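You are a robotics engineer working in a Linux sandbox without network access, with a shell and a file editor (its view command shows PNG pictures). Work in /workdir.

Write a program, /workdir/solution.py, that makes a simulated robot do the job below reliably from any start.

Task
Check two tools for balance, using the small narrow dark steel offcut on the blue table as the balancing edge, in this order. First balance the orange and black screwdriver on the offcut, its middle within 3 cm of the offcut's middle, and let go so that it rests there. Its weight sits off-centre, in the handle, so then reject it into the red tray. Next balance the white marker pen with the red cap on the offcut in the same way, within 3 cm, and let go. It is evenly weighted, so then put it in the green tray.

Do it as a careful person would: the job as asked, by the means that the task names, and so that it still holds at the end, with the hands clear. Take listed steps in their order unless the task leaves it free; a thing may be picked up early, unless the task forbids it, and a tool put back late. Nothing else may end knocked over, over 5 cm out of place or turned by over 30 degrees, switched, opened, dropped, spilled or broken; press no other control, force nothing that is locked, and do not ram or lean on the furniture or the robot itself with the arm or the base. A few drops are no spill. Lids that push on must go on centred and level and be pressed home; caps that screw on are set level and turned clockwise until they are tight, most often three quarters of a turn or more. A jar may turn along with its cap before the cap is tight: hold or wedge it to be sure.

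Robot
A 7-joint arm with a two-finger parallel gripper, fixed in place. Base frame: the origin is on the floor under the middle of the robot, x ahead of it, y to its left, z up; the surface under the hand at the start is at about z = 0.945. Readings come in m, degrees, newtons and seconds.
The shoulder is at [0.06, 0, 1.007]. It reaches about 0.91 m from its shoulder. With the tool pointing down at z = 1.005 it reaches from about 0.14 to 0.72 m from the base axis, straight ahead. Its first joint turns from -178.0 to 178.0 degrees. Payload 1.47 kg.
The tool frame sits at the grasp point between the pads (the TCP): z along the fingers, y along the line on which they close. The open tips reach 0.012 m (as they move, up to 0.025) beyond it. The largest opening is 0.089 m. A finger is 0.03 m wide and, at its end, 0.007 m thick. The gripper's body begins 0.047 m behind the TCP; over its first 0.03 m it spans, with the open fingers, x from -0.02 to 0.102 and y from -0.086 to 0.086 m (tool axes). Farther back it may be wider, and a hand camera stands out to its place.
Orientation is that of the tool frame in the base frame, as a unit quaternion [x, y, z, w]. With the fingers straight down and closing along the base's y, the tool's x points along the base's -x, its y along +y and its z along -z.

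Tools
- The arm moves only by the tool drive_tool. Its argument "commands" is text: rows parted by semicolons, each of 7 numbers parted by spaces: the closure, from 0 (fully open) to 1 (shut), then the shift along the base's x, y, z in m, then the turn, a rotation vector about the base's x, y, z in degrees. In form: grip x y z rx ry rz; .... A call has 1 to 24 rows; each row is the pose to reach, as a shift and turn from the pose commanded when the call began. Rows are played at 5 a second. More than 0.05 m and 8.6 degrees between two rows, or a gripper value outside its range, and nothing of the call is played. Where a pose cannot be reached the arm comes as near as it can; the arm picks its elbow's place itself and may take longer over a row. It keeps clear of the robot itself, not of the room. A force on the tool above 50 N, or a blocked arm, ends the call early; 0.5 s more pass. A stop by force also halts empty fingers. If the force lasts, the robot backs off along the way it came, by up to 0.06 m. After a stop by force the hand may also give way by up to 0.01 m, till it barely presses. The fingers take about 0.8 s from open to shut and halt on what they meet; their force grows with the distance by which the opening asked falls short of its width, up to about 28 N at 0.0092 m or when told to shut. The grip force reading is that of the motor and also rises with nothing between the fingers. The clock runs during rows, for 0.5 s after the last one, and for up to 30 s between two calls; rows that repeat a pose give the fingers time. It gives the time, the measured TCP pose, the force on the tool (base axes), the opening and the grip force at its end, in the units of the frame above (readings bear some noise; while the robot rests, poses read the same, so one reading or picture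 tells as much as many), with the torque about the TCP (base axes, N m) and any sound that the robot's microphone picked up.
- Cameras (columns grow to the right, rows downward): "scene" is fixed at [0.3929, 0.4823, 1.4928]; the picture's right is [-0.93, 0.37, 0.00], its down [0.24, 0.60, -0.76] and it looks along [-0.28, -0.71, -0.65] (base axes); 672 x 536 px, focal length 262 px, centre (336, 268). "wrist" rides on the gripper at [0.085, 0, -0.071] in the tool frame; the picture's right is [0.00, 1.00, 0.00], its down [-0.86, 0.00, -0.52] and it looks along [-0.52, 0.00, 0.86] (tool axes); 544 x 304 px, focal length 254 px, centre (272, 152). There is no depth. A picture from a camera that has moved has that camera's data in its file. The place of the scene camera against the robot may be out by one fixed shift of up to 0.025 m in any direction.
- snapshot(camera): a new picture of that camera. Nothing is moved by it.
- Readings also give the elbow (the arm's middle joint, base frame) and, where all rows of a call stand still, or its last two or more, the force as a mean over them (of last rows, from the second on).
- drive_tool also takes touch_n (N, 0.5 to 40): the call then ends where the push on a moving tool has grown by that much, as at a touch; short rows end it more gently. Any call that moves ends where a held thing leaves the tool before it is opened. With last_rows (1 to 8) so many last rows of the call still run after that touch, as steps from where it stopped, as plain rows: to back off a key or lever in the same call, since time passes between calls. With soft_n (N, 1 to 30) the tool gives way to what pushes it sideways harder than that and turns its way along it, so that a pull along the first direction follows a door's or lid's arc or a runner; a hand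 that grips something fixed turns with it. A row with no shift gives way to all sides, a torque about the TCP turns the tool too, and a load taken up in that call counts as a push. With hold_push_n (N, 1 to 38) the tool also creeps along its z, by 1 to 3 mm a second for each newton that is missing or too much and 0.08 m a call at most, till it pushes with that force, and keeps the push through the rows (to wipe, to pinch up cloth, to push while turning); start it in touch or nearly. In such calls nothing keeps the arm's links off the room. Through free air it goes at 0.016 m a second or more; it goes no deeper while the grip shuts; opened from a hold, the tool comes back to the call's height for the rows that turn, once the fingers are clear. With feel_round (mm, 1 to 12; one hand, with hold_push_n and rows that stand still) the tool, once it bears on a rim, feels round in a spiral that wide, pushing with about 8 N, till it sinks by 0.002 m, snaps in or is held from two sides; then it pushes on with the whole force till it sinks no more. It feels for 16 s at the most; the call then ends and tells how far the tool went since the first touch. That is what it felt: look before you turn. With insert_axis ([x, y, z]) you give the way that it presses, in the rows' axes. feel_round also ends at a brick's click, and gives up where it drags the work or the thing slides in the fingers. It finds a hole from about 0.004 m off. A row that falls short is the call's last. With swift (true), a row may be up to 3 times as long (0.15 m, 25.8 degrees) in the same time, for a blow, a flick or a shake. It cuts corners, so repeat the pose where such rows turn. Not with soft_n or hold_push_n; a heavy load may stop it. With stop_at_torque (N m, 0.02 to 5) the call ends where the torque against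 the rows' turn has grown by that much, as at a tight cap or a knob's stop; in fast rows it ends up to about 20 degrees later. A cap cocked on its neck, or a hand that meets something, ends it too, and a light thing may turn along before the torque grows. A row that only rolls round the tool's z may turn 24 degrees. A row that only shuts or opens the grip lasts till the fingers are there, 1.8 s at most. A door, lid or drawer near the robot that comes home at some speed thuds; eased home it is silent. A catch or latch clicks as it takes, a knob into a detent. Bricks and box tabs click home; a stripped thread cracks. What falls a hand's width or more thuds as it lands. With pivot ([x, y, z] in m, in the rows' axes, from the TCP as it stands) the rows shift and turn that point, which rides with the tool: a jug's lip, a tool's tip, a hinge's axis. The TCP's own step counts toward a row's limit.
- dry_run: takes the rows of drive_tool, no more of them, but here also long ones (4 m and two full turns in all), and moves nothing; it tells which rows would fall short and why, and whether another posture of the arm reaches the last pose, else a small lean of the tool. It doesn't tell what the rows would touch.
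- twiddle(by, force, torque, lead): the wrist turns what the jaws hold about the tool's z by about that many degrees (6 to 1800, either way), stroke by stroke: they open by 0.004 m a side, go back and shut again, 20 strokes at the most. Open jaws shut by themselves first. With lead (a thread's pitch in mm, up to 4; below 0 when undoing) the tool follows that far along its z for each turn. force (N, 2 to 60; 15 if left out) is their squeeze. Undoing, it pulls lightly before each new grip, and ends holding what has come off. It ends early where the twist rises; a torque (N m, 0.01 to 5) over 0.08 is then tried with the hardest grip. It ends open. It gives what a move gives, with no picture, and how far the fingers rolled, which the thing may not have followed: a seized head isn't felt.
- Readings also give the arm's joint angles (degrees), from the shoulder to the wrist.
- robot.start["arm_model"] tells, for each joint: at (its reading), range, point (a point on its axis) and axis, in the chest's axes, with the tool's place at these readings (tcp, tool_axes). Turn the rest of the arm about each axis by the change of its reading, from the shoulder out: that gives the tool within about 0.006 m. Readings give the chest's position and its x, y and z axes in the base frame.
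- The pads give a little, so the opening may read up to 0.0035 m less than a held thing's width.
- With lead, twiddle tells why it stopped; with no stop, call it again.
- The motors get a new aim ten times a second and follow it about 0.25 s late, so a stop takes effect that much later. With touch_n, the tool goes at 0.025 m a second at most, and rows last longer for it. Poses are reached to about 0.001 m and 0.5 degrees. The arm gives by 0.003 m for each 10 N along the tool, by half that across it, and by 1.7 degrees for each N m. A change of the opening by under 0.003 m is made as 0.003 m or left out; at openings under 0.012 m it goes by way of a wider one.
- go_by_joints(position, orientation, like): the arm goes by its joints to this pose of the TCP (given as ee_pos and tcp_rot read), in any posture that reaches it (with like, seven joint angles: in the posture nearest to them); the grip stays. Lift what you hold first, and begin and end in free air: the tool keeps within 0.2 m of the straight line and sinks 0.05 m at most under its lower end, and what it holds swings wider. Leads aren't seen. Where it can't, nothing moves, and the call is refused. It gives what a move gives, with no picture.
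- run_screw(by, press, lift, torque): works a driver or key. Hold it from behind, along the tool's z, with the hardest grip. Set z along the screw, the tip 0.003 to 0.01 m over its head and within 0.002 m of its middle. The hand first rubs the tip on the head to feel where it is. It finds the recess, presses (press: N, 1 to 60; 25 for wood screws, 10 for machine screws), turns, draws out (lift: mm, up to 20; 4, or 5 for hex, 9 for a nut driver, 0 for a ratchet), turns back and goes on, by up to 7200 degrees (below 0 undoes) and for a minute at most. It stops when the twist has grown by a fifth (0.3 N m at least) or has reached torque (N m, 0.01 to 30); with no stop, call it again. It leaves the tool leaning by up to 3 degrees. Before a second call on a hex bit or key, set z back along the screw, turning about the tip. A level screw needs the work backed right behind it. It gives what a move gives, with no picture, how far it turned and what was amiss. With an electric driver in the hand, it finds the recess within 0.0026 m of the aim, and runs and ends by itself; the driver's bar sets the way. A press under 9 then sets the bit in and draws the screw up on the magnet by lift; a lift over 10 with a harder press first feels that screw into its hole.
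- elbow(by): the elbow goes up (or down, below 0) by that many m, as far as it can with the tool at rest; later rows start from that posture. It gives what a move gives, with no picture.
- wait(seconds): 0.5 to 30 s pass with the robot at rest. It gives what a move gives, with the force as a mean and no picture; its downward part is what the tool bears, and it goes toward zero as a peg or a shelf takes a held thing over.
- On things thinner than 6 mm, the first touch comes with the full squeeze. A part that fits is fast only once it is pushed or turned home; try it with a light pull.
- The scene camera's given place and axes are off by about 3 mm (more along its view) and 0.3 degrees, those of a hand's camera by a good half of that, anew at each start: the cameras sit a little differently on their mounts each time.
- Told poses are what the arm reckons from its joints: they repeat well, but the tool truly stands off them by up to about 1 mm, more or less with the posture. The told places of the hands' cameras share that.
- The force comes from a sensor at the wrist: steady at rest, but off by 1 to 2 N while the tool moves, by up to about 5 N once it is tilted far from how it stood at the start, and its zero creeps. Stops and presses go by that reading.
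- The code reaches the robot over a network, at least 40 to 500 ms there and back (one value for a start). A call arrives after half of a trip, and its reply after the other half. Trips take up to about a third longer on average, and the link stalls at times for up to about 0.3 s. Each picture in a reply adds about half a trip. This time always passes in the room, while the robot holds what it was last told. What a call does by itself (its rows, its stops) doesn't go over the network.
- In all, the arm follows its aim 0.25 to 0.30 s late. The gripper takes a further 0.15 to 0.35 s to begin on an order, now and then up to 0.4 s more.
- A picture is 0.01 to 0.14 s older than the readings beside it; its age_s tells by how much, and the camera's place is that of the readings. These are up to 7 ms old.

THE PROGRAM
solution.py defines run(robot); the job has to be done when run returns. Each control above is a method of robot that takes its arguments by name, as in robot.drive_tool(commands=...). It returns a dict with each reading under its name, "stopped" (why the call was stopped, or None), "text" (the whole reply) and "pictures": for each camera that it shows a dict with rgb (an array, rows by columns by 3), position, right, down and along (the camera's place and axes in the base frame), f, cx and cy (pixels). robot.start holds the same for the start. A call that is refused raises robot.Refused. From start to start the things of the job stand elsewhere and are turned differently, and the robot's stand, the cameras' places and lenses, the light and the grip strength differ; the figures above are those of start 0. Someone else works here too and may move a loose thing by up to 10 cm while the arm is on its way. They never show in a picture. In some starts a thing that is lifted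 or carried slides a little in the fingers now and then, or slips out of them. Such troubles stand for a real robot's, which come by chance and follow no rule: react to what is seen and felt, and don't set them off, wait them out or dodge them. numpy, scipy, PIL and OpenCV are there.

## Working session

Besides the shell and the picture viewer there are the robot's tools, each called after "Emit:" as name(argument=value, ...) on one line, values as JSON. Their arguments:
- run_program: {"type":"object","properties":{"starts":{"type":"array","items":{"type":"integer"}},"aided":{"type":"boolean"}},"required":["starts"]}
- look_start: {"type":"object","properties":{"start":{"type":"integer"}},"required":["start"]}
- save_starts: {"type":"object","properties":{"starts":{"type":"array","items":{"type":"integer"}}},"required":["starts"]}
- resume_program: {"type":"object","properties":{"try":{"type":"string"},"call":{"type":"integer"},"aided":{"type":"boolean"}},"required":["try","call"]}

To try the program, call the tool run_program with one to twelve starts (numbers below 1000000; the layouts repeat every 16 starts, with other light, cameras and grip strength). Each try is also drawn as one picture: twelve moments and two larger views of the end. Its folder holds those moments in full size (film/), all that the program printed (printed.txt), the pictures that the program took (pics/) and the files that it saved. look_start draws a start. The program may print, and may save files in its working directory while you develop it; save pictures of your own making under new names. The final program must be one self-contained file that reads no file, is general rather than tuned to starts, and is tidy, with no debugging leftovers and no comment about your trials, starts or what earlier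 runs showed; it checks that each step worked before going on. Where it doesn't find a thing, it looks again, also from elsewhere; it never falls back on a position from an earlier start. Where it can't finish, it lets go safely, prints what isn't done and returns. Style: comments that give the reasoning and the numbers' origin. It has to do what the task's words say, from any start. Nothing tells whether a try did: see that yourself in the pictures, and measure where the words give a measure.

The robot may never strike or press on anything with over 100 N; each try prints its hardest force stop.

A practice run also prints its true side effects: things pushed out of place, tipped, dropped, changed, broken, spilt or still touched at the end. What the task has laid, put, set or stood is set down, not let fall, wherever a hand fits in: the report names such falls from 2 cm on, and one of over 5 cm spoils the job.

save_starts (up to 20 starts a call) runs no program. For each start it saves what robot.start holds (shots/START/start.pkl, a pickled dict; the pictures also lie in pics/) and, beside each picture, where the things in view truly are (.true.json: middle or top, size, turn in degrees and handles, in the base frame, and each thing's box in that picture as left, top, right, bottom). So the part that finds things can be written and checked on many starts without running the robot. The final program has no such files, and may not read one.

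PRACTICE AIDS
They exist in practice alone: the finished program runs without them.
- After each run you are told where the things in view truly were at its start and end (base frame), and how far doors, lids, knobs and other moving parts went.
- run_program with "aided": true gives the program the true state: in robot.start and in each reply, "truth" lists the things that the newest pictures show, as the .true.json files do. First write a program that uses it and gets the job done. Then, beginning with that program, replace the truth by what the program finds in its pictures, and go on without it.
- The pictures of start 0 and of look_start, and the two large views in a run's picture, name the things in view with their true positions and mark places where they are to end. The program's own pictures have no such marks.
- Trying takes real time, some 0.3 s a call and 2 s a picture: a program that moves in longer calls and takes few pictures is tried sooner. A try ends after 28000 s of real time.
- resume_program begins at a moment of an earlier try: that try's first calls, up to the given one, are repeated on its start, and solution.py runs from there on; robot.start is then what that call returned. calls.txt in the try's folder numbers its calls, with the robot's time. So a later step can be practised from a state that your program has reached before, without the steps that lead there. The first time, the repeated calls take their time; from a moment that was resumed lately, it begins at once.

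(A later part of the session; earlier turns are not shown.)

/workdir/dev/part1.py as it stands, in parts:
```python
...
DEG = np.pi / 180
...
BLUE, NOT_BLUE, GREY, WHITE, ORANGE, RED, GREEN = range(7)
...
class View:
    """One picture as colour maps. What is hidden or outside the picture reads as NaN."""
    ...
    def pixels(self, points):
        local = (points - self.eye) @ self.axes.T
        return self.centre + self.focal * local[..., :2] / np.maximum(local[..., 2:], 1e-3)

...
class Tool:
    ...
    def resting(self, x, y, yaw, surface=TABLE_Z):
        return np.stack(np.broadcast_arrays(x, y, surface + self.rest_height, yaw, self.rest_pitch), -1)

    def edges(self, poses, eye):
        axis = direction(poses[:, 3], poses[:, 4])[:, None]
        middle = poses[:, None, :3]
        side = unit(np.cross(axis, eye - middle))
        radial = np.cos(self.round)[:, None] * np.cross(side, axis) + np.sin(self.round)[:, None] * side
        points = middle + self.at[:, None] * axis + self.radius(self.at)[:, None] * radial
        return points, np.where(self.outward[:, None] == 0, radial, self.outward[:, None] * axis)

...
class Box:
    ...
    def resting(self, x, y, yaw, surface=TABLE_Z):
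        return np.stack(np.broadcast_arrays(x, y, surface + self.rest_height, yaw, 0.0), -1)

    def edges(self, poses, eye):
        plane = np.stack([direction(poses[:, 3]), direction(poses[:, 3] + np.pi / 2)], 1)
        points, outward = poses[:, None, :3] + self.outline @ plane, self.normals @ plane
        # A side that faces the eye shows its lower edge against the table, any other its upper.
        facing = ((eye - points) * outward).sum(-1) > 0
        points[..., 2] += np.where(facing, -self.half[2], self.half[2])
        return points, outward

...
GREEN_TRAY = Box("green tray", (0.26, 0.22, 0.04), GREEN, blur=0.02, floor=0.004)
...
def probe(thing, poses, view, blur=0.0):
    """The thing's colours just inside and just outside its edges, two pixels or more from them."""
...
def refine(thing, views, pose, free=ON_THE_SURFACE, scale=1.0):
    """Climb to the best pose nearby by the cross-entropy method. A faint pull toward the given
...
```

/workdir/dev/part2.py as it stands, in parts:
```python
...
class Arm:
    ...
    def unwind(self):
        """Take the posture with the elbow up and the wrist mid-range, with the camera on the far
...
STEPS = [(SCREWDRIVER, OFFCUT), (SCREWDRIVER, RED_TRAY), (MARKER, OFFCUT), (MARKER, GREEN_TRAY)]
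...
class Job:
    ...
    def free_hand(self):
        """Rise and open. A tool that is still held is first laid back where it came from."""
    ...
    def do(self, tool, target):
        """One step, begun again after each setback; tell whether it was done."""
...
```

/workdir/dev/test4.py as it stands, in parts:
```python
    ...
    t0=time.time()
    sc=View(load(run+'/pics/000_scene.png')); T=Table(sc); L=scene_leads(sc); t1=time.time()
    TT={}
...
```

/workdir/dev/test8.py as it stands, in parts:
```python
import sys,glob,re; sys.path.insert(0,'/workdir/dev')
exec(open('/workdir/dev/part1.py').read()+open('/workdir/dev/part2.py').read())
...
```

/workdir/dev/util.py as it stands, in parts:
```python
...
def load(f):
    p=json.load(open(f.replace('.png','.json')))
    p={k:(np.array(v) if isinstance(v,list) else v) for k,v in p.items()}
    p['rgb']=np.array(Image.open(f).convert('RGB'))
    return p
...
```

```bash
cd /workdir; sed -n '/^\[150/,$p' runs/018_start71/log.txt | cut -c1-200
```

```text
[150 297.5]   look marker pen [ 0.477 -0.138  0.954] 0.22 True q [-21 -25  -4 129   1  60  -8]
[150 297.5] located marker pen (0.480 -0.138 0.9707 yaw 117 pitch -0.5) -
[150 297.5] CHECK ok marker pen offcut est off 1.9 
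[151 300.9] === transfer marker pen -> green tray
[157 309.9]   look green tray [ 0.594 -0.595  0.965] 0.33 True q [-44  27 -14  57  11  66  -9]
[157 309.9] located green tray (0.594 -0.595 0.9650 yaw 124 pitch 0.0) -
[161 317.4]   look marker pen [ 0.48  -0.138  0.954] 0.22 True q [-26 -26  12 128   5  60   3]
[161 317.4] located marker pen (0.480 -0.138 0.9700 yaw 117 pitch -0.2) -
[161 317.4] plan grip 0.000 sign -1 lean 32 cost 1.2 open 0.0360 (0.479 -0.136 0.9874 yaw -63 pitch 32.0) gap 56.6
[170 336.9]   held: middle [-10.339   0.     21.362] lean 32.0 open 0.0168 -
[170 336.9] picked; opening 0.0168 force 27.7 q [-46 -28  33 132 -12  50  56]
[173 344.0]   held: middle [-10.339   0.     21.362] lean 32.0 open 0.0168 -
[175 347.0]   held: middle [-10.339  -0.     21.362] lean 32.0 open 0.0168 -
[175 347.0]   look green tray [ 0.594 -0.595  0.965] 0.22 False q [-67  34  24  67 -14  50   2]
[181 371.6]   held: middle [-10.339   0.     21.362] lean 32.0 open 0.0168 -
[183 374.6]   held: middle [-10.339   0.     21.362] lean 32.0 open 0.0168 -
[183 374.6]   look green tray [ 0.584 -0.601  0.965] 0.22 False q [-44  32 -12  68  11  50  -9]
[186 378.9]   held: middle [-10.339  -0.     21.362] lean 32.0 open 0.0168 -
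[188 382.0]   held: middle [-10.339  -0.     21.362] lean 32.0 open 0.0168 -
[188 382.0]   look green tray [ 0.584 -0.601  0.965] 0.22 False q [-34  33 -13  67   6  49   2]
[191 386.5]   held: middle [-10.339  -0.     21.362] lean 32.0 open 0.0168 -
[193 389.6]   held: middle [-10.339   0.     21.362] lean 32.0 open 0.0168 -
[193 389.6]   look green tray [ 0.555 -0.56   0.965] 0.22 True q [-40  20 -14  87  11  43 -11]
[196 394.4]   held: middle [-10.339   0.     21.362] lean 32.0 open 0.0168 -
[198 397.7]   held: middle [-10.339   0.     21.362] lean 32.0 open 0.0168 -
[198 397.7]   look green tray [ 0.591 -0.596  0.965] 0.22 False q [-32  32 -15  68   7  49   1]
[201 404.7]   held: middle [-10.339  -0.     21.362] lean 32.0 open 0.0168 -
[203 407.5]   held: middle [-10.339  -0.     21.362] lean 32.0 open 0.0168 -
[203 407.5]   look green tray [ 0.38  -0.42   0.945] 0.33 True q [-30 -29 -19 122 -12  54   6]
[206 416.2]   held: middle [-10.339   0.     21.362] lean 32.0 open 0.0168 -
[208 420.2]   held: middle [-10.339   0.     21.362] lean 32.0 open 0.0168 -
[208 420.2]   look green tray [ 0.598 -0.605  0.965] 0.22 False q [-28  37 -24  62  16  52  -2]
[211 425.2]   held: middle [-10.339   0.     21.362] lean 32.0 open 0.0168 -
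[213 428.1]   held: middle [-10.339   0.     21.362] lean 32.0 open 0.0168 -
[213 428.1]   look green tray [ 0.58  -0.62   0.945] 0.33 True q [-37  31 -25  57  17  63  -9]
[216 433.1]   held: middle [-10.339  -0.     21.362] lean 32.0 open 0.0168 -
[218 436.4]   held: middle [-10.339   0.     21.362] lean 32.0 open 0.0168 -
[218 436.4]   look green tray [ 0.597 -0.599  0.965] 0.22 False q [-27  36 -24  64  15  50  -2]
[221 442.3]   held: middle [-10.339  -0.     21.362] lean 32.0 open 0.0168 -
[223 445.8]   held: middle [-10.339  -0.     21.362] lean 32.0 open 0.0168 -
[223 445.8]   look green tray [ 0.58  -0.42   0.945] 0.33 True q [-15   2 -17  94  -3  52   8]
[225 451.2]   stop: stopped in row 9: the held thing left the tool; the commanded pose is  z 1.1038 F [0.2, -0.2, 0.1]
[225 451.2]    heard: thud
[225 451.2] SETBACK the marker pen slipped out of the fingers
[226 453.7] === transfer marker pen -> green tray
[232 462.8]   look green tray [ 0.595 -0.602  0.965] 0.33 True q [-51  26  -3  58   4  65  -6]
[232 462.8] located green tray (0.594 -0.595 0.9650 yaw 123 pitch 0.0) -
[236 469.6]   look marker pen [ 0.554 -0.557  0.954] 0.22 True q [-40  21  -4  86  -2  43   6]
[236 469.6] located marker pen (0.554 -0.557 0.9660 yaw 157 pitch -0.1) -
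[236 469.6] plan grip 0.000 sign -1 lean 32 cost 1.2 open 0.0360 (0.552 -0.556 0.9814 yaw -23 pitch 32.0) gap 23.5
[245 488.9]   held: middle [-10.339  -0.     21.362] lean 32.0 open 0.0168 -
[245 488.9] picked; opening 0.0168 force 28.5 q [-58  34   8  65  12  53 -34]
[248 492.9]   held: middle [-10.339  -0.     21.362] lean 32.0 open 0.0168 -
[250 496.0]   held: middle [-10.339   0.     21.362] lean 32.0 open 0.0168 -
[250 496.0]   look green tray [ 0.591 -0.596  0.965] 0.22 False q [-40  32  -4  68  -1  49   5]
[256 519.8]   held: middle [-12.455   0.     24.757] lean 32.0 open 0.0168 -
[258 523.1]   held: middle [-11.391  -0.     23.063] lean 32.0 open 0.0168 -
[258 523.1]   look green tray [ 0.584 -0.601  0.965] 0.22 False q [-43  32 -12  68  11  49  -9]
[261 527.3]   held: middle [-11.406   0.     23.054] lean 32.0 open 0.0168 -
[262 530.3]   stop: stopped in row 6: the held thing left the tool; the commanded pose is  z 1.0784 F [-0.4, -0.4, 0.0]
[262 530.3] SETBACK the marker pen slipped out of the fingers
[263 532.5] === transfer marker pen -> green tray
[269 540.7]   look green tray [ 0.591 -0.596  0.965] 0.33 True q [-51  26  -3  57   4  66  -6]
[269 540.7] located green tray (0.594 -0.595 0.9650 yaw 123 pitch 0.0) -
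[273 548.0]   look marker pen [ 0.593 -0.536  0.954] 0.22 True q [-39  23  -3  82  -2  44   5]
[273 548.0] located marker pen (0.593 -0.535 0.9671 yaw 154 pitch 0.5) -
[273 548.0] plan grip 0.000 sign -1 lean 32 cost 1.2 open 0.0360 (0.591 -0.534 0.9814 yaw -26 pitch 32.0) gap 27.3
[282 567.9]   held: middle [-10.339   0.     21.362] lean 32.0 open 0.0168 -
[282 567.9] picked; opening 0.0168 force 4.1 q [-53  36   8  63   9  51 -25]
[285 572.3]   held: middle [-10.339  -0.     21.362] lean 32.0 open 0.0168 -
[287 575.4]   held: middle [-10.339  -0.     21.362] lean 32.0 open 0.0168 -
[287 575.4]   look green tray [ 0.597 -0.591  0.965] 0.22 False q [-50  32  -2  68   5  48  -7]
[293 600.9]   held: middle [-10.339  -0.     21.362] lean 32.0 open 0.0168 -
[295 604.0]   held: middle [-10.339   0.     21.362] lean 32.0 open 0.0168 -
[295 604.0]   look green tray [ 0.584 -0.601  0.965] 0.22 False q [-43  31 -12  70  11  48  -9]
[298 608.0]   held: middle [-10.339  -0.     21.362] lean 32.0 open 0.0168 -
[300 611.2]   held: middle [-10.339   0.     21.362] lean 32.0 open 0.0168 -
[300 611.2]   look green tray [ 0.584 -0.601  0.965] 0.22 False q [-34  32 -14  68   6  48   2]
[303 615.5]   held: middle [-10.339  -0.     21.362] lean 32.0 open 0.0168 -
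[305 618.7]   held: middle [-10.339   0.     21.362] lean 32.0 open 0.0168 -
[305 618.7]   look green tray [ 0.556 -0.561  0.965] 0.22 True q [-40  21 -15  85  11  43 -10]
[305 618.7] located green tray (0.591 -0.596 0.9650 yaw 124 pitch 0.0) -
[305 618.7] set-down cost 0.4 open 0.0360 rel 10 off 30.0 gap 28.3
[308 625.5]   held: middle [-10.339  -0.     21.362] lean 32.0 open 0.0168 -
[311 632.4]   stop: stopped in row 7: the force on the tool changed by as much as was aske z 0.9853 F [-0.1, 0.2, 1.5]
[311 632.4] lowered: 3.9 mm high (0.574 -0.571 0.9578 yaw 134 pitch 0.0) q [-40  39 -12  72  13  38  -9]
[320 648.8]   look marker pen [ 0.575 -0.572  0.954] 0.22 True q [-32  26 -15  78   6  46   1]
[320 648.8] located marker pen (0.574 -0.571 0.9659 yaw 134 pitch 0.1) -
[320 648.8] CHECK ok marker pen green tray est off 29.1 
[323 656.4] end, cpu 74
```

View /workdir/runs/018_start71/film.png

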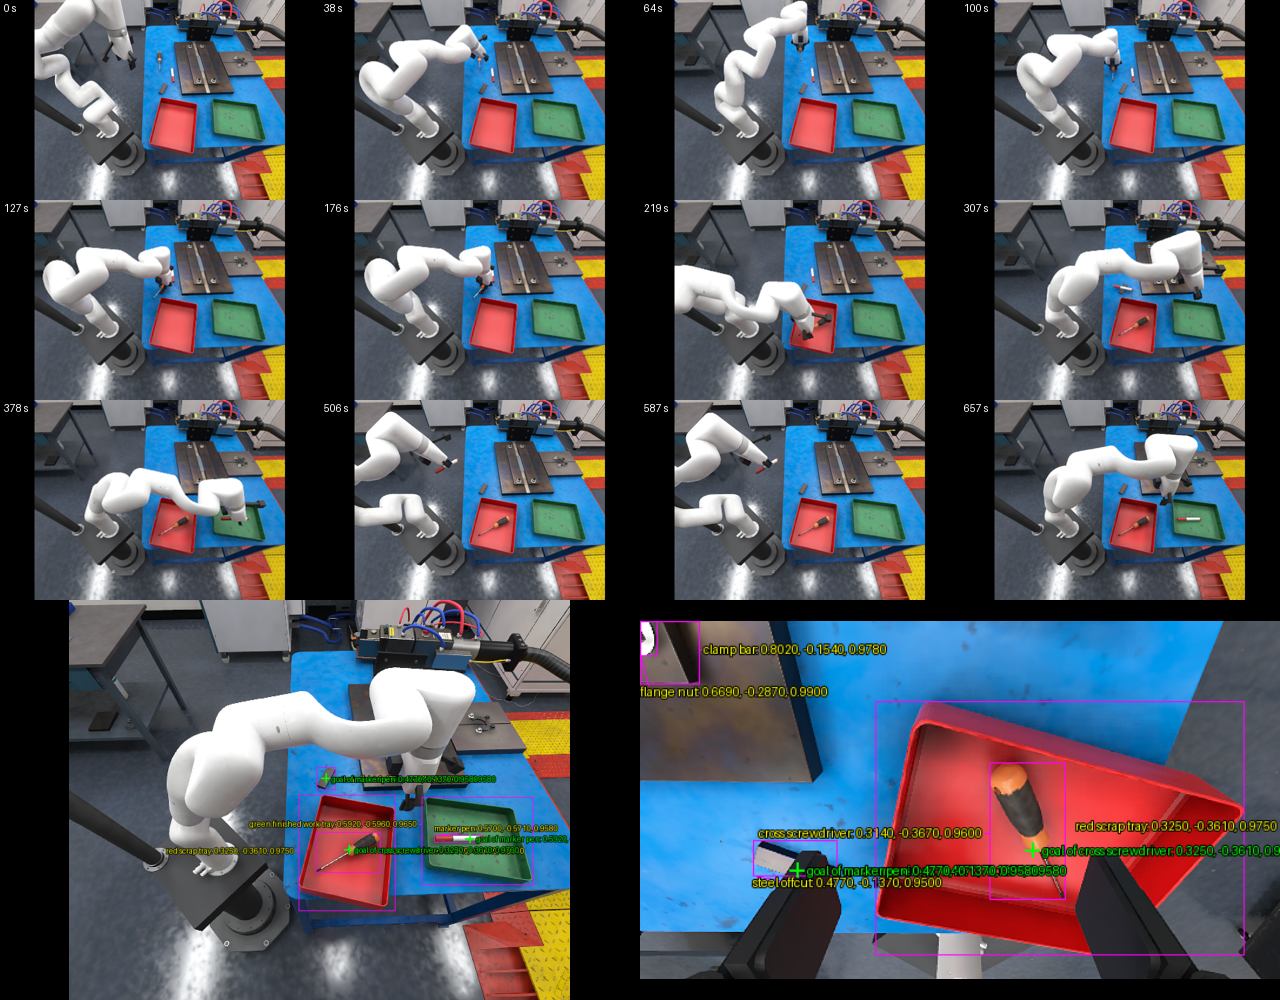

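```bash
cd /workdir; ls runs/018_start71/pics | sed -n 1,200p | tr '\n' ' '; cat dev/mont.py; cat dev/build.sh; cat dev/util.py
```

```text
000_scene.json 000_scene.png 000_wrist.json 000_wrist.png 007_wrist.json 007_wrist.png 010_wrist.json 010_wrist.png 013_wrist.json 013_wrist.png 015_wrist.json 015_wrist.png 018_wrist.json 018_wrist.png 020_wrist.json 020_wrist.png 023_wrist.json 023_wrist.png 025_wrist.json 025_wrist.png 031_wrist.json 031_wrist.png 035_wrist.json 035_wrist.png 037_wrist.json 037_wrist.png 046_wrist.json 046_wrist.png 049_wrist.json 049_wrist.png 051_wrist.json 051_wrist.png 054_wrist.json 054_wrist.png 060_wrist.json 060_wrist.png 064_wrist.json 064_wrist.png 066_wrist.json 066_wrist.png 070_wrist.json 070_wrist.png 073_wrist.json 073_wrist.png 077_wrist.json 077_wrist.png 089_wrist.json 089_wrist.png 092_wrist.json 092_wrist.png 098_wrist.json 098_wrist.png 100_wrist.json 100_wrist.png 102_wrist.json 102_wrist.png 105_wrist.json 105_wrist.png 110_wrist.json 110_wrist.png 114_wrist.json 114_wrist.png 116_wrist.json 116_wrist.png 120_wrist.json 120_wrist.png 122_wrist.json 122_wrist.png 126_wrist.json 126_wrist.png 137_wrist.json 137_wrist.png 140_wrist.json 140_wrist.png 145_wrist.json 145_wrist.png 148_wrist.json 148_wrist.png 150_wrist.json 150_wrist.png 152_wrist.json 152_wrist.png 157_wrist.json 157_wrist.png 160_wrist.json 160_wrist.png 163_wrist.json 163_wrist.png 166_wrist.json 166_wrist.png 168_wrist.json 168_wrist.png 172_wrist.json 172_wrist.png 183_wrist.json 183_wrist.png 185_wrist.json 185_wrist.png 191_wrist.json 191_wrist.png 193_wrist.json 193_wrist.png 195_wrist.json 195_wrist.png 197_wrist.json 197_wrist.png 202_wrist.json 202_wrist.png 205_wrist.json 205_wrist.png 207_wrist.json 207_wrist.png 211_wrist.json 211_wrist.png 213_wrist.json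 213_wrist.png 216_scene.json 216_scene.png 219_wrist.json 219_wrist.png 221_wrist.json 221_wrist.png 225_wrist.json 225_wrist.png 227_wrist.json 227_wrist.png 230_wrist.json 230_wrist.png 232_wrist.json 232_wrist.png 235_wrist.json 235_wrist.png 238_wrist.json 238_wrist.png 241_wrist.json 241_wrist.png 243_wrist.json 243_wrist.png 246_wrist.json 246_wrist.png 249_wrist.json 249_wrist.png 252_wrist.json 252_wrist.png 254_wrist.json 254_wrist.png 257_wrist.json 257_wrist.png 259_wrist.json 259_wrist.png 263_wrist.json 263_wrist.png 265_wrist.json 265_wrist.png 272_wrist.json 272_wrist.png 274_wrist.json 274_wrist.png 277_wrist.json 277_wrist.png 279_wrist.json 279_wrist.png 283_wrist.json 283_wrist.png 286_wrist.json 286_wrist.png 288_wrist.json 288_wrist.png 292_wrist.json 292_wrist.png 294_wrist.json 294_wrist.png 297_scene.json 297_scene.png 300_wrist.json 300_wrist.png 302_wrist.json 302_wrist.png 305_wrist.json 305_wrist.png 312_wrist.json 312_wrist.png 314_wrist.json 314_wrist.png 316_wrist.json 316_wrist.png 318_wrist.json 318_wrist.png 322_wrist.json 322_wrist.png 326_wrist.json 326_wrist.png 328_wrist.json 328_wrist.png 331_wrist.json 331_wrist.png 333_wrist.json 333_wrist.png 336_scene.json 336_scene.png import sys,glob
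from PIL import Image, ImageDraw
def mont(files,out,cols=3,scale=1.0):
    ims=[Image.open(f).convert('RGB') for f in files]
    w=int(max(i.width for i in ims)*scale); h=int(max(i.height for i in ims)*scale)
    M=Image.new('RGB',(w*cols,h*((len(ims)+cols-1)//cols)))
    for k,(i,f) in enumerate(zip(ims,files)):
        i=i.resize((int(i.width*scale),int(i.height*scale)),Image.LANCZOS)
        ImageDraw.Draw(i).text((3,3),f.split('/')[-1],fill=(255,255,0))
        M.paste(i,(w*(k%cols),h*(k//cols)))
    M.save(out)
if __name__=='__main__':
    mont(sys.argv[4:],sys.argv[1],int(sys.argv[2]),float(sys.argv[3]))
#!/bin/bash
cd /workdir
if [ "$1" = debug ]; then cat dev/part1.py dev/part2.py dev/debug.py > solution.py; else cat dev/part1.py dev/part2.py > solution.py; fi
python3 -c "import ast;ast.parse(open('/workdir/solution.py').read())" && wc -l solution.py
import json, numpy as np, cv2
from PIL import Image
def load(f):
    p=json.load(open(f.replace('.png','.json')))
    p={k:(np.array(v) if isinstance(v,list) else v) for k,v in p.items()}
    p['rgb']=np.array(Image.open(f).convert('RGB'))
    return p
def proj(p,X):
    d=X-p['position']; z=d@p['along']
    return p['cx']+p['f']*(d@p['right'])/z, p['cy']+p['f']*(d@p['down'])/z
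def rect(p,c,yaw,L,W,res):
    a=np.radians(yaw); u=np.array([np.cos(a),np.sin(a),0]); v=np.array([np.sin(a),-np.cos(a),0])
    s=np.arange(-L/2,L/2,res)+res/2; t=np.arange(-W/2,W/2,res)+res/2
    X=np.array(c)+s[None,:,None]*u+t[:,None,None]*v
    x,y=proj(p,X)
    return cv2.remap(p['rgb'],(x-.5).astype('f4'),(y-.5).astype('f4'),cv2.INTER_CUBIC)
import glob,os,pickle
def dataset():
    """list of (tag, picture, truth dict, opening, ee, rot, kind)"""
    out=[]
    for d in sorted(glob.glob('/workdir/runs/008_*')):
        log=json.load(open(d+'/log.json')); files=sorted(glob.glob(d+'/pics/*wrist.png'))[1:]
        for e,f in zip(log,files):
            out.append(dict(tag=e['tag'],file=f,pic=load(f),truth={t['name']:t for t in e['truth']},opening=e['opening'],ee=e['ee'],rot=e['rot'],run=d))
    return out
def starts():
    out=[]
    for d in sorted(glob.glob('/workdir/shots/*'),key=lambda s:int(s.split('/')[-1])):
        if not os.path.exists(d+'/start.pkl'): continue
        s=pickle.load(open(d+'/start.pkl','rb'))
        T={}
        for c in ['wrist','scene']:
            for t in json.load(open(f'{d}/pics/000_{c}.true.json'))['things']: T[t['name']]=t
        out.append(dict(n=int(d.split('/')[-1]),start=s,truth=T))
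    return out
```

```bash
cd /workdir; grep -B3 -A1 'left the tool' runs/01[2-8]_*/log.txt | grep -e 'left the tool' -e held: -e thud | cut -c1-190 | sed -e 's/stopped in row [0-9]*: the held thing left the tool; the commanded pose is/LEFT/' | head -120
```

```text
runs/012_start11/log.txt-[ 87 138.2]   held: middle [-15.     -0.     14.633] lean 0.0 open 0.0288 err along -1.9 lat 0.7 z -1.1 yaw 0.5 (tilt 23.0)
runs/012_start11/log.txt:[ 88 139.9]   stop: LEFT  z 1.0852 F [0.0, -0.4, 0.6]
runs/012_start11/log.txt-[ 88 139.9]    heard: thud
runs/012_start11/log.txt:[107 170.4]   stop: LEFT z 1.0917 F [0.2, -0.4, 0.0]
runs/012_start20/log.txt-[ 34  65.5]   held: middle [-17.41    0.     13.059] lean 24.0 open 0.0275 err along -3.5 lat 0.5 z -1.0 yaw -1.5 (tilt 1.0)
runs/012_start20/log.txt:[ 35  68.8]   stop: LEFT z 1.0704 F [-0.1, 0.1, 0.0]
runs/012_start20/log.txt:[ 60 116.6]   stop: LEFT  z 1.0284 F [0.1, 0.2, 0.1]
runs/012_start20/log.txt-[198 353.2]   held: middle [-10.339   0.     21.362] lean 32.0 open 0.0168 err along -1.1 lat 2.3 z 0.7 yaw -0.7 (tilt 3.0)
runs/012_start20/log.txt:[199 355.6]   stop: LEFT  z 1.0703 F [-0.2, 0.2, -0.1]
runs/012_start20/log.txt-[199 355.6]    heard: thud
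runs/018_start51/log.txt:[ 67 126.2]   stop: LEFT  z 1.0312 F [-0.2, 0.1, 0.0]
runs/018_start51/log.txt:[ 87 162.2]   stop: LEFT  z 1.0236 F [0.1, 0.2, -0.1]
runs/018_start51/log.txt:[216 381.2]   stop: LEFT  z 1.0284 F [0.1, -0.1, 0.5]
runs/018_start54/log.txt:[ 27  54.8]   stop: LEFT  z 1.0415 F [-0.2, 0.3, 0.5]
runs/018_start65/log.txt:[ 27  39.6]   stop: LEFT  z 1.0110 F [0.0, -0.4, -0.6]
runs/018_start71/log.txt-[ 28  61.7]   held: middle [-15.      0.     14.633] lean 0.0 open 0.0288 -
runs/018_start71/log.txt:[ 30  66.2]   stop: LEFT  z 1.0735 F [-0.6, -0.7, 0.8]
runs/018_start71/log.txt-[ 30  66.2]    heard: thud
runs/018_start71/log.txt-[221 442.3]   held: middle [-10.339  -0.     21.362] lean 32.0 open 0.0168 -
runs/018_start71/log.txt-[223 445.8]   held: middle [-10.339  -0.     21.362] lean 32.0 open 0.0168 -
runs/018_start71/log.txt:[225 451.2]   stop: LEFT  z 1.1038 F [0.2, -0.2, 0.1]
runs/018_start71/log.txt-[225 451.2]    heard: thud
runs/018_start71/log.txt-[258 523.1]   held: middle [-11.391  -0.     23.063] lean 32.0 open 0.0168 -
runs/018_start71/log.txt-[261 527.3]   held: middle [-11.406   0.     23.054] lean 32.0 open 0.0168 -
runs/018_start71/log.txt:[262 530.3]   stop: LEFT  z 1.0784 F [-0.4, -0.4, 0.0]
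runs/018_start75/log.txt:[ 27  49.0]   stop: LEFT  z 1.0099 F [0.0, 0.3, 0.1]
runs/018_start75/log.txt:[ 87 143.9]   stop: LEFT  z 1.0290 F [-0.1, 0.2, 0.3]
runs/018_start75/log.txt-[164 261.2]   held: middle [-0.  -0.  18.9] lean 0.0 open 0.0168 -
runs/018_start75/log.txt:[166 265.1]   stop: LEFT  z 1.0727 F [0.7, 0.3, 0.8]
runs/018_start75/log.txt-[166 265.1]    heard: thud
```

```bash
cd /workdir; P=runs/018_start71/pics; python3 dev/mont.py pics/m.png 2 1.0 $P/205_wrist.png $P/207_wrist.png $P/211_wrist.png $P/213_wrist.png $P/230_wrist.png $P/232_wrist.png; cat > solution.py <<'EOF'
def run(robot):
    robot.wait(seconds=2)
EOF
sed -n '220,228p;258,266p' runs/018_start71/calls.txt
```

```text
220 442.3 s drive_tool
221 442.8 s snapshot
222 445.8 s drive_tool
223 446.3 s snapshot
224 448.6 s drive_tool
225 451.2 s drive_tool
226 453.7 s drive_tool
227 455.2 s drive_tool
228 457.3 s go_by_joints
258 523.5 s snapshot
259 526.0 s drive_tool
260 527.3 s drive_tool
261 527.9 s snapshot
262 530.3 s drive_tool
263 532.5 s drive_tool
264 534.0 s drive_tool
265 536.0 s go_by_joints
266 538.2 s drive_tool
```

View /workdir/pics/m.png

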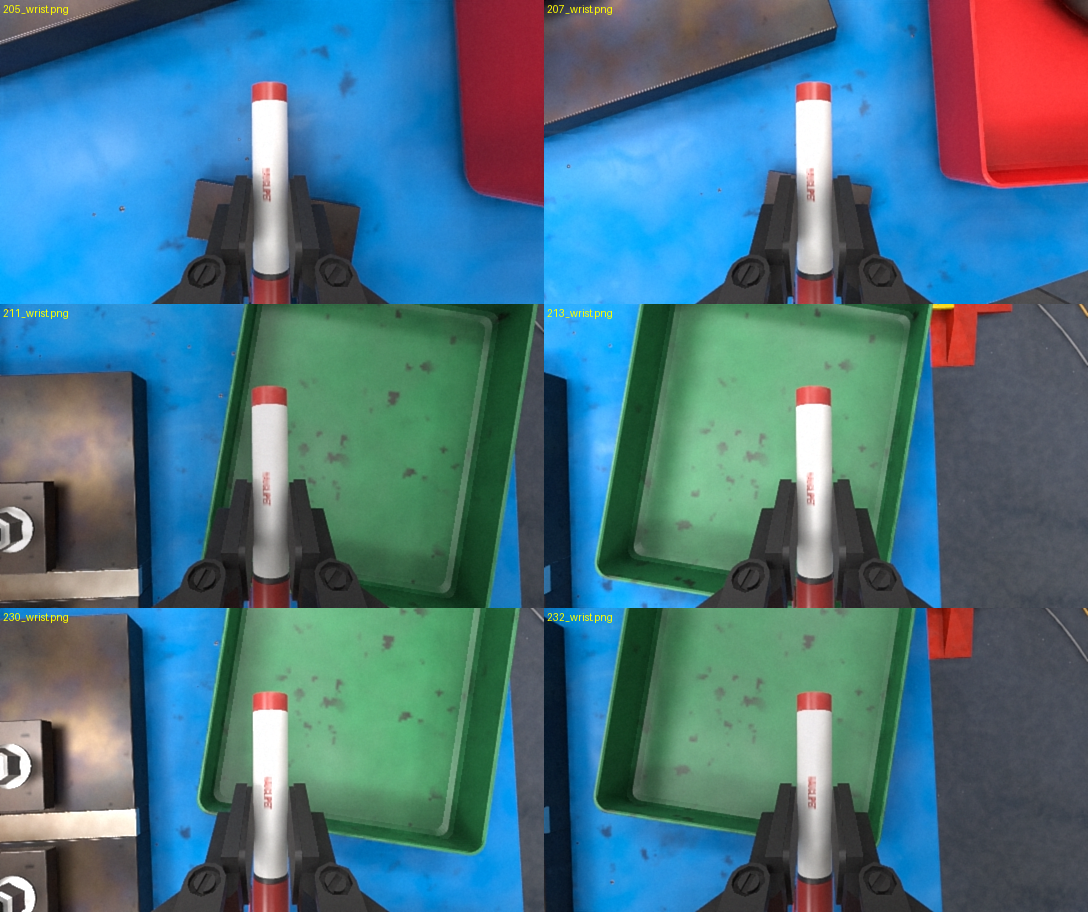

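```bash
cd /workdir; cat dev/part1.py dev/part2.py > dev/sol.py; cat > dev/t71.py <<'EOF'
import sys; sys.path.insert(0,'/workdir/dev')
from sol import *
from util import load
np.set_printoptions(precision=2,suppress=True,linewidth=200)
P='/workdir/runs/018_start71/pics/%d_wrist.png'
pose=GREEN_TRAY.resting(0.594,-0.595,124*DEG)
ims=[]
for n in (211,213,230,232):
    p=load(P%n); v=View(p)
    f=refine(GREEN_TRAY,[v],pose); print(n,f)
    i,o=probe(GREEN_TRAY,f.pose[None],v); print(i[0]); print(o[0])
    im=(np.nan_to_num(v.maps[GREEN])*255).astype('u1'); im=cv2.cvtColor(im,cv2.COLOR_GRAY2BGR)
    pts,_=GREEN_TRAY.edges(f.pose[None],v.eye)
    for x,y in v.pixels(pts[0]): cv2.circle(im,(int(x),int(y)),2,(0,0,255),-1)
    ims.append(im)
cv2.imwrite('/workdir/pics/m.png',np.vstack([np.hstack(ims[:2]),np.hstack(ims[2:])]))
EOF
python3 dev/t71.py
```

```text
211 Fit(pose=array([ 0.59, -0.6 ,  0.96,  2.16,  0.  ]), quality=np.float64(0.44088710587600183), seen=np.float64(0.6590909090909091))
[ nan  nan 1.   1.   1.   1.   1.   1.   1.   1.   0.   0.   1.   1.   1.   1.   1.   1.   0.99 0.98 0.98 0.97 0.97 0.97  nan  nan  nan  nan  nan  nan  nan  nan  nan  nan 0.   0.   0.   0.   0.
 0.   0.98 1.    nan  nan]
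[ nan  nan 1.   1.   1.   1.   1.   1.   1.   1.   0.04 0.   0.   0.01 0.   0.   0.   0.   0.   0.   0.   0.   0.   0.    nan  nan  nan  nan  nan  nan  nan  nan  nan  nan 0.   0.   0.   0.   0.
 0.   0.    nan  nan  nan]
213 Fit(pose=array([ 0.6 , -0.59,  0.96,  2.16,  0.  ]), quality=np.float64(0.4989797515528543), seen=np.float64(0.6363636363636364))
[ nan  nan 1.   1.   1.   1.   1.   1.   1.   1.   1.   1.   1.   1.   1.   1.   1.   1.   1.   1.   1.   1.   0.   0.    nan  nan  nan  nan  nan  nan  nan  nan  nan  nan 1.   1.   1.   1.   0.
 0.   0.   0.33  nan  nan]
[ nan  nan 0.   0.   0.   0.   0.   0.   0.   0.   0.   0.   1.   1.   1.   1.   1.   1.   1.   1.   1.   1.   0.   0.    nan  nan  nan  nan  nan  nan  nan  nan  nan  nan 0.   0.   0.   0.01 0.
 0.    nan  nan  nan  nan]
230 Fit(pose=array([ 0.59, -0.6 ,  0.96,  2.15,  0.  ]), quality=np.float64(0.5501026798177648), seen=np.float64(0.6136363636363636))
[ nan  nan  nan  nan 1.   1.   1.   1.   1.   1.   1.   1.    nan  nan  nan 1.   1.   1.   1.   1.   1.   1.   1.   1.    nan  nan  nan  nan  nan  nan  nan  nan  nan  nan 0.   0.   0.   0.   1.
 0.99 0.99 0.99 1.   0.98]
[ nan  nan  nan  nan 1.   1.   1.   1.   1.   1.   1.   1.    nan  nan  nan 0.   0.01 0.   0.   0.   0.   0.   0.   0.    nan  nan  nan  nan  nan  nan  nan  nan  nan  nan 0.   0.   0.   0.   0.03
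 0.02 0.01 0.01 0.   0.  ]
232 Fit(pose=array([ 0.59, -0.6 ,  0.96,  2.16,  0.  ]), quality=np.float64(0.5427833795547485), seen=np.float64(0.6136363636363636))
[ nan  nan  nan  nan 1.   1.   1.   1.   1.   1.   1.   1.    nan  nan  nan 0.99 1.   0.99 0.98 0.98 0.98 0.99 0.99 0.99  nan  nan  nan  nan  nan  nan  nan  nan  nan  nan 0.99 1.   0.99 0.99 0.98
 0.98 0.   0.   0.   0.  ]
[ nan  nan  nan  nan 1.   1.   1.   1.   1.   1.   1.   1.    nan  nan  nan 0.01 0.01 0.01 0.01 0.01 0.02 0.02 0.02 0.01  nan  nan  nan  nan  nan  nan  nan  nan  nan  nan 0.01 0.01 0.01 0.01 0.
 0.01 0.   0.   0.   0.  ]
```

View /workdir/pics/m.png

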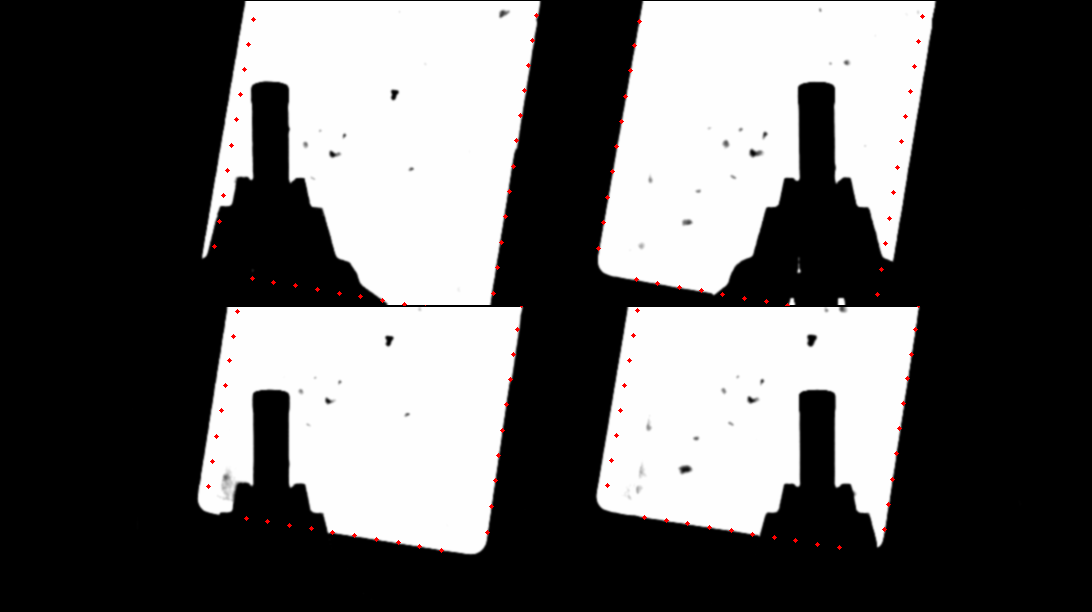

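Emit:
resume_program(try="018_start71", call=226)

```text
start 71: the program ran to its end; ended at 457 s after 1 calls; force stops 0; side effects: marker was dropped, not set down; marker pen was let fall 11 cm into its place; picture: runs/019_start71/film.png
truly, at the start (base frame, m): cross screwdriver middle [0.655, 0.061, 0.96], turned -135.0 degrees; steel offcut middle [0.477, -0.137, 0.95], turned 18.0 degrees; red scrap tray middle [0.325, -0.361, 0.975], turned -150.0 degrees; marker pen middle [0.616, -0.104, 0.954], turned -135.0 degrees; green finished work tray middle [0.592, -0.596, 0.965], turned 124.0 degrees
truly, at the end (base frame, m): cross screwdriver middle [0.314, -0.367, 0.96], turned 165.0 degrees; steel offcut middle [0.477, -0.137, 0.95], turned 18.0 degrees; red scrap tray middle [0.325, -0.361, 0.975], turned -150.0 degrees; marker pen middle [0.55, -0.556, 0.959], turned 157.0 degrees; green finished work tray middle [0.592, -0.596, 0.965], turned 124.0 degrees; flange nut middle [0.74, -0.358, 0.99], turned -135.0 degrees; flange nut middle [0.669, -0.287, 0.99], turned -135.0 degrees; clamp bar middle [0.873, -0.225, 0.978], turned -135.0 degrees; clamp bar middle [0.802, -0.154, 0.978], turned -135.0 degrees; steel clamping fixture middle [0.837, -0.189, 0.976], turned -135.0 degrees; jig bolt middle [1.011, -0.42, 0.974], turned -135.0 degrees
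```

Emit:
resume_program(try="018_start71", call=263)

```text
start 71: the program ran to its end; ended at 536 s after 1 calls; force stops 0; side effects: marker was dropped, not set down; marker pen was let fall 8 cm into its place; picture: runs/020_start71/film.png
truly, at the start (base frame, m): cross screwdriver middle [0.655, 0.061, 0.96], turned -135.0 degrees; steel offcut middle [0.477, -0.137, 0.95], turned 18.0 degrees; red scrap tray middle [0.325, -0.361, 0.975], turned -150.0 degrees; marker pen middle [0.616, -0.104, 0.954], turned -135.0 degrees; green finished work tray middle [0.592, -0.596, 0.965], turned 124.0 degrees
truly, at the end (base frame, m): cross screwdriver middle [0.314, -0.367, 0.96], turned 165.0 degrees; steel offcut middle [0.477, -0.137, 0.95], turned 18.0 degrees; red scrap tray middle [0.325, -0.361, 0.975], turned -150.0 degrees; marker pen middle [0.611, -0.525, 0.959], turned 140.0 degrees; green finished work tray middle [0.592, -0.596, 0.965], turned 124.0 degrees; flange nut middle [0.74, -0.358, 0.99], turned -135.0 degrees; clamp bar middle [0.873, -0.225, 0.978], turned -135.0 degrees; steel coupon middle [0.864, -0.216, 0.971], turned -135.0 degrees; steel clamping fixture middle [0.837, -0.189, 0.976], turned -135.0 degrees; steel coupon middle [0.811, -0.163, 0.971], turned -135.0 degrees; clamp bar middle [0.802, -0.154, 0.978], turned -135.0 degrees; jig bolt middle [1.011, -0.42, 0.974], turned -135.0 degrees
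```

Emit:
resume_program(try="018_start51", call=217)

```text
start 51: the program ran to its end; ended at 385 s after 1 calls; force stops 0; side effects: marker was dropped, not set down; marker pen was let fall 5 cm into its place; picture: runs/021_start51/film.png
truly, at the start (base frame, m): cross screwdriver middle [0.584, -0.151, 0.96], turned -135.0 degrees; steel offcut middle [0.636, 0.027, 0.95], turned -7.0 degrees; red scrap tray middle [0.269, -0.339, 0.975], turned -135.0 degrees; marker pen middle [0.466, -0.101, 0.954], turned -135.0 degrees; green finished work tray middle [0.504, -0.585, 0.965], turned -107.0 degrees; flange nut middle [0.634, -0.322, 0.99], turned -135.0 degrees
truly, at the end (base frame, m): cross screwdriver middle [0.266, -0.341, 0.964], turned 175.0 degrees; red scrap tray middle [0.269, -0.339, 0.975], turned -135.0 degrees; marker pen middle [0.501, -0.588, 0.957], turned 122.0 degrees; green finished work tray middle [0.504, -0.585, 0.965], turned -107.0 degrees
```

Emit:
resume_program(try="018_start71", call=311)

```text
start 71: the program ran to its end; ended at 637 s after 1 calls; force stops 0; side effects: marker was dropped, not set down; marker pen was let fall 8 cm into its place; picture: runs/022_start71/film.png
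truly, at the start (base frame, m): cross screwdriver middle [0.655, 0.061, 0.96], turned -135.0 degrees; steel offcut middle [0.477, -0.137, 0.95], turned 18.0 degrees; red scrap tray middle [0.325, -0.361, 0.975], turned -150.0 degrees; marker pen middle [0.616, -0.104, 0.954], turned -135.0 degrees; green finished work tray middle [0.592, -0.596, 0.965], turned 124.0 degrees
truly, at the end (base frame, m): cross screwdriver middle [0.314, -0.367, 0.96], turned 165.0 degrees; red scrap tray middle [0.325, -0.361, 0.975], turned -150.0 degrees; marker pen middle [0.61, -0.527, 0.959], turned 140.0 degrees; green finished work tray middle [0.592, -0.596, 0.965], turned 124.0 degrees; flange nut middle [0.74, -0.358, 0.99], turned -135.0 degrees; flange nut middle [0.669, -0.287, 0.99], turned -135.0 degrees
```

Emit:
resume_program(try="018_start71", call=313)

```text
start 71: the program ran to its end; ended at 641 s after 1 calls; force stops 0; side effects: marker was dropped, not set down; marker pen was let fall 8 cm into its place; picture: runs/023_start71/film.png
truly, at the start (base frame, m): cross screwdriver middle [0.655, 0.061, 0.96], turned -135.0 degrees; steel offcut middle [0.477, -0.137, 0.95], turned 18.0 degrees; red scrap tray middle [0.325, -0.361, 0.975], turned -150.0 degrees; marker pen middle [0.616, -0.104, 0.954], turned -135.0 degrees; green finished work tray middle [0.592, -0.596, 0.965], turned 124.0 degrees
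truly, at the end (base frame, m): cross screwdriver middle [0.314, -0.367, 0.96], turned 165.0 degrees; red scrap tray middle [0.325, -0.361, 0.975], turned -150.0 degrees; marker pen middle [0.61, -0.527, 0.959], turned 140.0 degrees; green finished work tray middle [0.592, -0.596, 0.965], turned 124.0 degrees; flange nut middle [0.74, -0.358, 0.99], turned -135.0 degrees; flange nut middle [0.669, -0.287, 0.99], turned -135.0 degrees
```

```bash
cd /workdir; sed -n '276,323p' runs/018_start71/calls.txt | tr '\n' ';'; ls runs/018_start71/pics | tail -32 | grep png | tr '\n' ' '; grep -h picked runs/01[238]*/log.txt | awk '{print $(NF-9), $(NF-8), $(NF-7)}' | head -0; grep picked runs/01[238]*/log.txt | grep -v 'force 2[5-9]' | cut -c1-140
```

```text
276 558.1 s drive_tool;277 558.6 s snapshot;278 562.0 s drive_tool;279 563.9 s drive_tool;280 564.4 s snapshot;281 567.9 s drive_tool;282 568.3 s snapshot;283 569.9 s drive_tool;284 572.3 s drive_tool;285 572.8 s snapshot;286 575.4 s drive_tool;287 576.0 s snapshot;288 581.6 s drive_tool;289 586.1 s drive_tool;290 586.6 s snapshot;291 595.5 s drive_tool;292 600.9 s drive_tool;293 601.4 s snapshot;294 604.0 s drive_tool;295 604.5 s snapshot;296 606.8 s drive_tool;297 608.0 s drive_tool;298 608.5 s snapshot;299 611.2 s drive_tool;300 611.7 s snapshot;301 613.9 s drive_tool;302 615.5 s drive_tool;303 616.0 s snapshot;304 618.7 s drive_tool;305 619.2 s snapshot;306 622.3 s drive_tool;307 625.5 s drive_tool;308 626.0 s snapshot;309 627.5 s drive_tool;310 630.0 s drive_tool;311 632.4 s drive_tool;312 634.2 s drive_tool;313 636.3 s drive_tool;314 637.9 s drive_tool;315 640.2 s drive_tool;316 643.1 s wait;317 645.5 s drive_tool;318 646.1 s snapshot;319 648.8 s drive_tool;320 649.3 s snapshot;321 652.6 s drive_tool;322 654.4 s drive_tool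;323 656.4 s go_by_joints;318_wrist.png 322_wrist.png 326_wrist.png 328_wrist.png 331_wrist.png 333_wrist.png 336_scene.png 339_wrist.png 341_wrist.png 344_wrist.png 346_wrist.png 349_wrist.png 352_wrist.png 355_wrist.png 365_wrist.png 367_wrist.png runs/012_start12/log.txt:[ 34  65.1] picked; opening 0.0284 force 24.0 q [ 26  -8 -23 109  -2  76 -41]
runs/012_start12/log.txt:[ 73 120.6] picked; opening 0.028 force 24.7 q [-14  -4  -4 105   0  75   8]
runs/012_start12/log.txt:[112 176.2] picked; opening 0.0168 force 23.8 q [ -1  37  32  57 -14  79 -19]
runs/012_start12/log.txt:[151 233.5] picked; opening 0.0168 force 23.8 q [-10  -7 -12 111   9  70 -60]
runs/012_start19/log.txt:[ 28  45.7] picked; opening 0.006 force 19.3 q [ -1  12 -21  81   7  88 -67]
runs/012_start19/log.txt:[ 67 109.0] picked; opening 0.028 force 20.0 q [  6  18  -5  79   2  81 -12]
runs/012_start19/log.txt:[106 170.0] picked; opening 0.0168 force 20.0 q [-31 -12  16 114   3  79 -61]
runs/012_start19/log.txt:[145 230.1] picked; opening 0.0168 force 19.8 q [ -5  14  -2  88  25  76 -85]
runs/013_start37/log.txt:[ 28  48.1] picked; opening 0.0059 force 24.7 q [  0   2  20  92   2  85 -69]
runs/013_start49/log.txt:[ 28  47.0] picked; opening 0.0281 force 24.1 q [-16  33  35  64 -11  75 -30]
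runs/013_start49/log.txt:[ 68 111.3] picked; opening 0.0281 force 23.4 q [-16 -30   3 129   0  79  37]
runs/013_start49/log.txt:[108 171.1] picked; opening 0.0164 force 23.6 q [-13  24  34  73 -13  87 -25]
runs/013_start49/log.txt:[148 232.5] picked; opening 0.0169 force 23.7 q [ -6 -39  -8 137  -1  70 -22]
runs/018_start71/log.txt:[282 567.9] picked; opening 0.0168 force 4.1 q [-53  36   8  63   9  51 -25]
runs/018_start74/log.txt:[ 48 101.5] picked; opening 0.0061 force 21.3 q [ -8  15 -11  76   6  88 -62]
runs/018_start74/log.txt:[ 98 202.2] picked; opening 0.0336 force 21.8 q [ -41   18  -26   74   15   94 -122]
runs/018_start74/log.txt:[138 274.3] picked; opening 0.0167 force 21.8 q [-18  12  22  90   3  70 -42]
runs/018_start74/log.txt:[179 355.6] picked; opening 0.0167 force 21.6 q [ -52   28  -20   66   33  110 -133]
```

```bash
cd /workdir; cat dev/wall.py | head -40
cat > dev/last.py <<'EOF'

# dev harness: resume in mid-job and do the given steps only
def _run(robot):
    robot.start = dict(robot.start)
    scene = load_scene()
    robot.start['pictures'] = dict(scene=scene)
    job = Job(robot)
    for tool, target in STEPS[FIRST:]:
        job.do(tool, target)
    job.free_hand(); job.arm.unwind()
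def load_scene():
    import json
    from PIL import Image
    p = json.loads(SCENE_JSON)
    import base64, io
    p['rgb'] = np.array(Image.open(io.BytesIO(base64.b64decode(SCENE_PNG))).convert('RGB'))
    return p
EOF
cat > dev/mklast.sh <<'EOF'
#!/bin/bash
# usage: mklast.sh rundir firststep
cd /workdir
cat dev/part1.py dev/part2.py dev/debug.py dev/last.py > solution.py
python3 - "$1" "$2" <<'PY' >> solution.py
import sys,base64
d=sys.argv[1]
print('FIRST =',sys.argv[2])
print('SCENE_JSON =',repr(open(d+'/pics/000_scene.json').read()))
print('SCENE_PNG =',repr(base64.b64encode(open(d+'/pics/000_scene.png','rb').read()).decode()))
PY
EOF
chmod +x dev/mklast.sh; dev/mklast.sh runs/018_start71 3; ls -la solution.py; cat runs/018_start71/pics/000_scene.json
```

```text
# dev: lay the marker by a wall and roll it against it first
_wrap(Job, 'roll_out', before=lambda s, p, q: LOG('PUSH', p, q))
def _run(robot):
    job = Job(robot); arm = job.arm; T = job.table
    arm.unwind(); job.locate(RED_TRAY); job.locate(GREEN_TRAY); job.locate(OFFCUT); job.locate(MARKER); p = T.poses[MARKER]
    z = TABLE_Z
    if apart(p, np.array([0.658, -0.08])) < 0.02:      # layout 4: fixture
        n = direction(-np.pi / 4); wall = np.array([0.62, -0.118, z]) + 0.032 * n
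    else:
        R = T.poses[RED_TRAY]; sides = [(direction(R[3] + k * np.pi / 2), RED_TRAY.half[k % 2]) for k in range(4)]
        o, h = max(sides, key=lambda s: s[0] @ [1, 1, 0])
        if apart(p, np.array([0.59, 0.055])) < 0.02:   # layout 2: inside
            n = o; wall = R[:3] + (h - 0.012) * o; z += 0.004
        else:
            n = -o; wall = R[:3] + h * o
    yaw = np.arctan2(n[1], n[0]) + np.pi / 2
    for _ in range(3):
        try:
            job.free_hand(); job.locate(MARKER)
            hold, stance, goal = plan_pick(T, MARKER, OFFCUT, []); job.pick(hold, stance)
            site = MARKER.resting(*(wall - 0.045 * n)[:2], yaw, z)
            if abs(twist(hold.hand_pose(site))) > np.pi / 2: site[3] += np.pi
            arm.travel(hold.hand_pose(site)); job.lower(site); job.let_go(0.03); break
        except Setback: pass
    h = np.array([*(site[:3] - 0.035 * n), yaw, 0.0]); h[2] = z + 0.004 + tip_reach(0)
    h[3] += np.pi * (abs(twist(h)) > np.pi / 2)
    arm.travel(h); arm.set_opening(0); arm.feel(h, 0.004)
    g = h.copy(); g[:3] += 0.062 * n
    arm.feel(g, 0.002); b = arm.pose; b[:3] -= 0.004 * n; arm.move(b, 0.002)
    job.free_hand(); job.locate(MARKER); LOG('PREPARED')
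    job.do(MARKER, OFFCUT)
-rw-r--r-- 1 agent agent 818556 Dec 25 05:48 solution.py
{"position": [0.0599, -0.4909, 1.648], "right": [0.6794, -0.7338, 0.0], "down": [-0.6187, -0.5728, -0.5376], "along": [0.3945, 0.3652, -0.8432], "f": 347.0, "cx": 336.0, "cy": 268.0, "age_s": 0.068}
```

Emit:
resume_program(try="018_start71", call=226)

```text
start 71: the program ran to its end; ended at 571 s after 59 calls; force stops 0; side effects: none; picture: runs/024_start71/film.png
truly, at the start (base frame, m): cross screwdriver middle [0.655, 0.061, 0.96], turned -135.0 degrees; steel offcut middle [0.477, -0.137, 0.95], turned 18.0 degrees; red scrap tray middle [0.325, -0.361, 0.975], turned -150.0 degrees; marker pen middle [0.616, -0.104, 0.954], turned -135.0 degrees; green finished work tray middle [0.592, -0.596, 0.965], turned 124.0 degrees
truly, at the end (base frame, m): cross screwdriver middle [0.314, -0.367, 0.96], turned 165.0 degrees; steel offcut middle [0.477, -0.137, 0.95], turned 18.0 degrees; red scrap tray middle [0.325, -0.361, 0.975], turned -150.0 degrees; marker pen middle [0.568, -0.57, 0.959], turned 134.0 degrees; green finished work tray middle [0.592, -0.596, 0.965], turned 124.0 degrees
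```

```bash
cd /workdir; grep -e look -e lowered -e held -e picked runs/024_start71/log.txt | cut -c1-150; cat > solution.py <<'EOF'
def run(robot):
    r = robot.wait(seconds=0.5)
    print(robot.start['text']); print(r['text'])
EOF
```

```text
[  7 467.2]   look red tray [ 0.316 -0.367  0.975] 0.33 True q [-47 -18 -12 101  -3  79  -4]
[ 11 476.2]   look green tray [ 0.584 -0.601  0.965] 0.33 True q [-38  27 -12  56   4  66   2]
[ 15 483.0]   look marker pen [ 0.554 -0.557  0.954] 0.22 True q [-44  20 -12  86  10  43 -10]
[ 24 502.6]   held: middle [-10.339  -0.     21.362] lean 32.0 open 0.0168 -
[ 24 502.6] picked; opening 0.0168 force 27.9 q [-53  34   1  64  18  54 -36]
[ 27 506.6]   held: middle [-10.339  -0.     21.362] lean 32.0 open 0.0168 -
[ 29 509.7]   held: middle [-10.339   0.     21.362] lean 32.0 open 0.0168 -
[ 29 509.7]   look green tray [ 0.591 -0.596  0.965] 0.22 False q [-35  33 -11  67   5  49   2]
[ 34 522.7]   held: middle [-10.339  -0.     21.362] lean 32.0 open 0.0168 -
[ 36 525.8]   held: middle [-12.432  -0.     24.771] lean 32.0 open 0.0168 -
[ 36 525.8]   look green tray [ 0.583 -0.601  0.965] 0.22 False q [-45  32 -10  68  10  49  -9]
[ 39 529.8]   held: middle [-11.401   0.     23.057] lean 32.0 open 0.0168 -
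[ 41 532.8]   held: middle [-12.463  -0.     24.752] lean 32.0 open 0.0168 -
[ 41 532.8]   look green tray [ 0.582 -0.601  0.965] 0.22 True q [-35  32 -11  68   5  48   2]
[ 44 539.3]   held: middle [-11.394  -0.     23.061] lean 32.0 open 0.0168 -
[ 47 546.3] lowered: 5.5 mm high (0.573 -0.570 0.9578 yaw 134 pitch 0.0) q [-43  38  -8  73  10  38  -8]
[ 56 562.5]   look marker pen [ 0.572 -0.571  0.954] 0.22 True q [-44  26 -11  79  10  45 -10]
```

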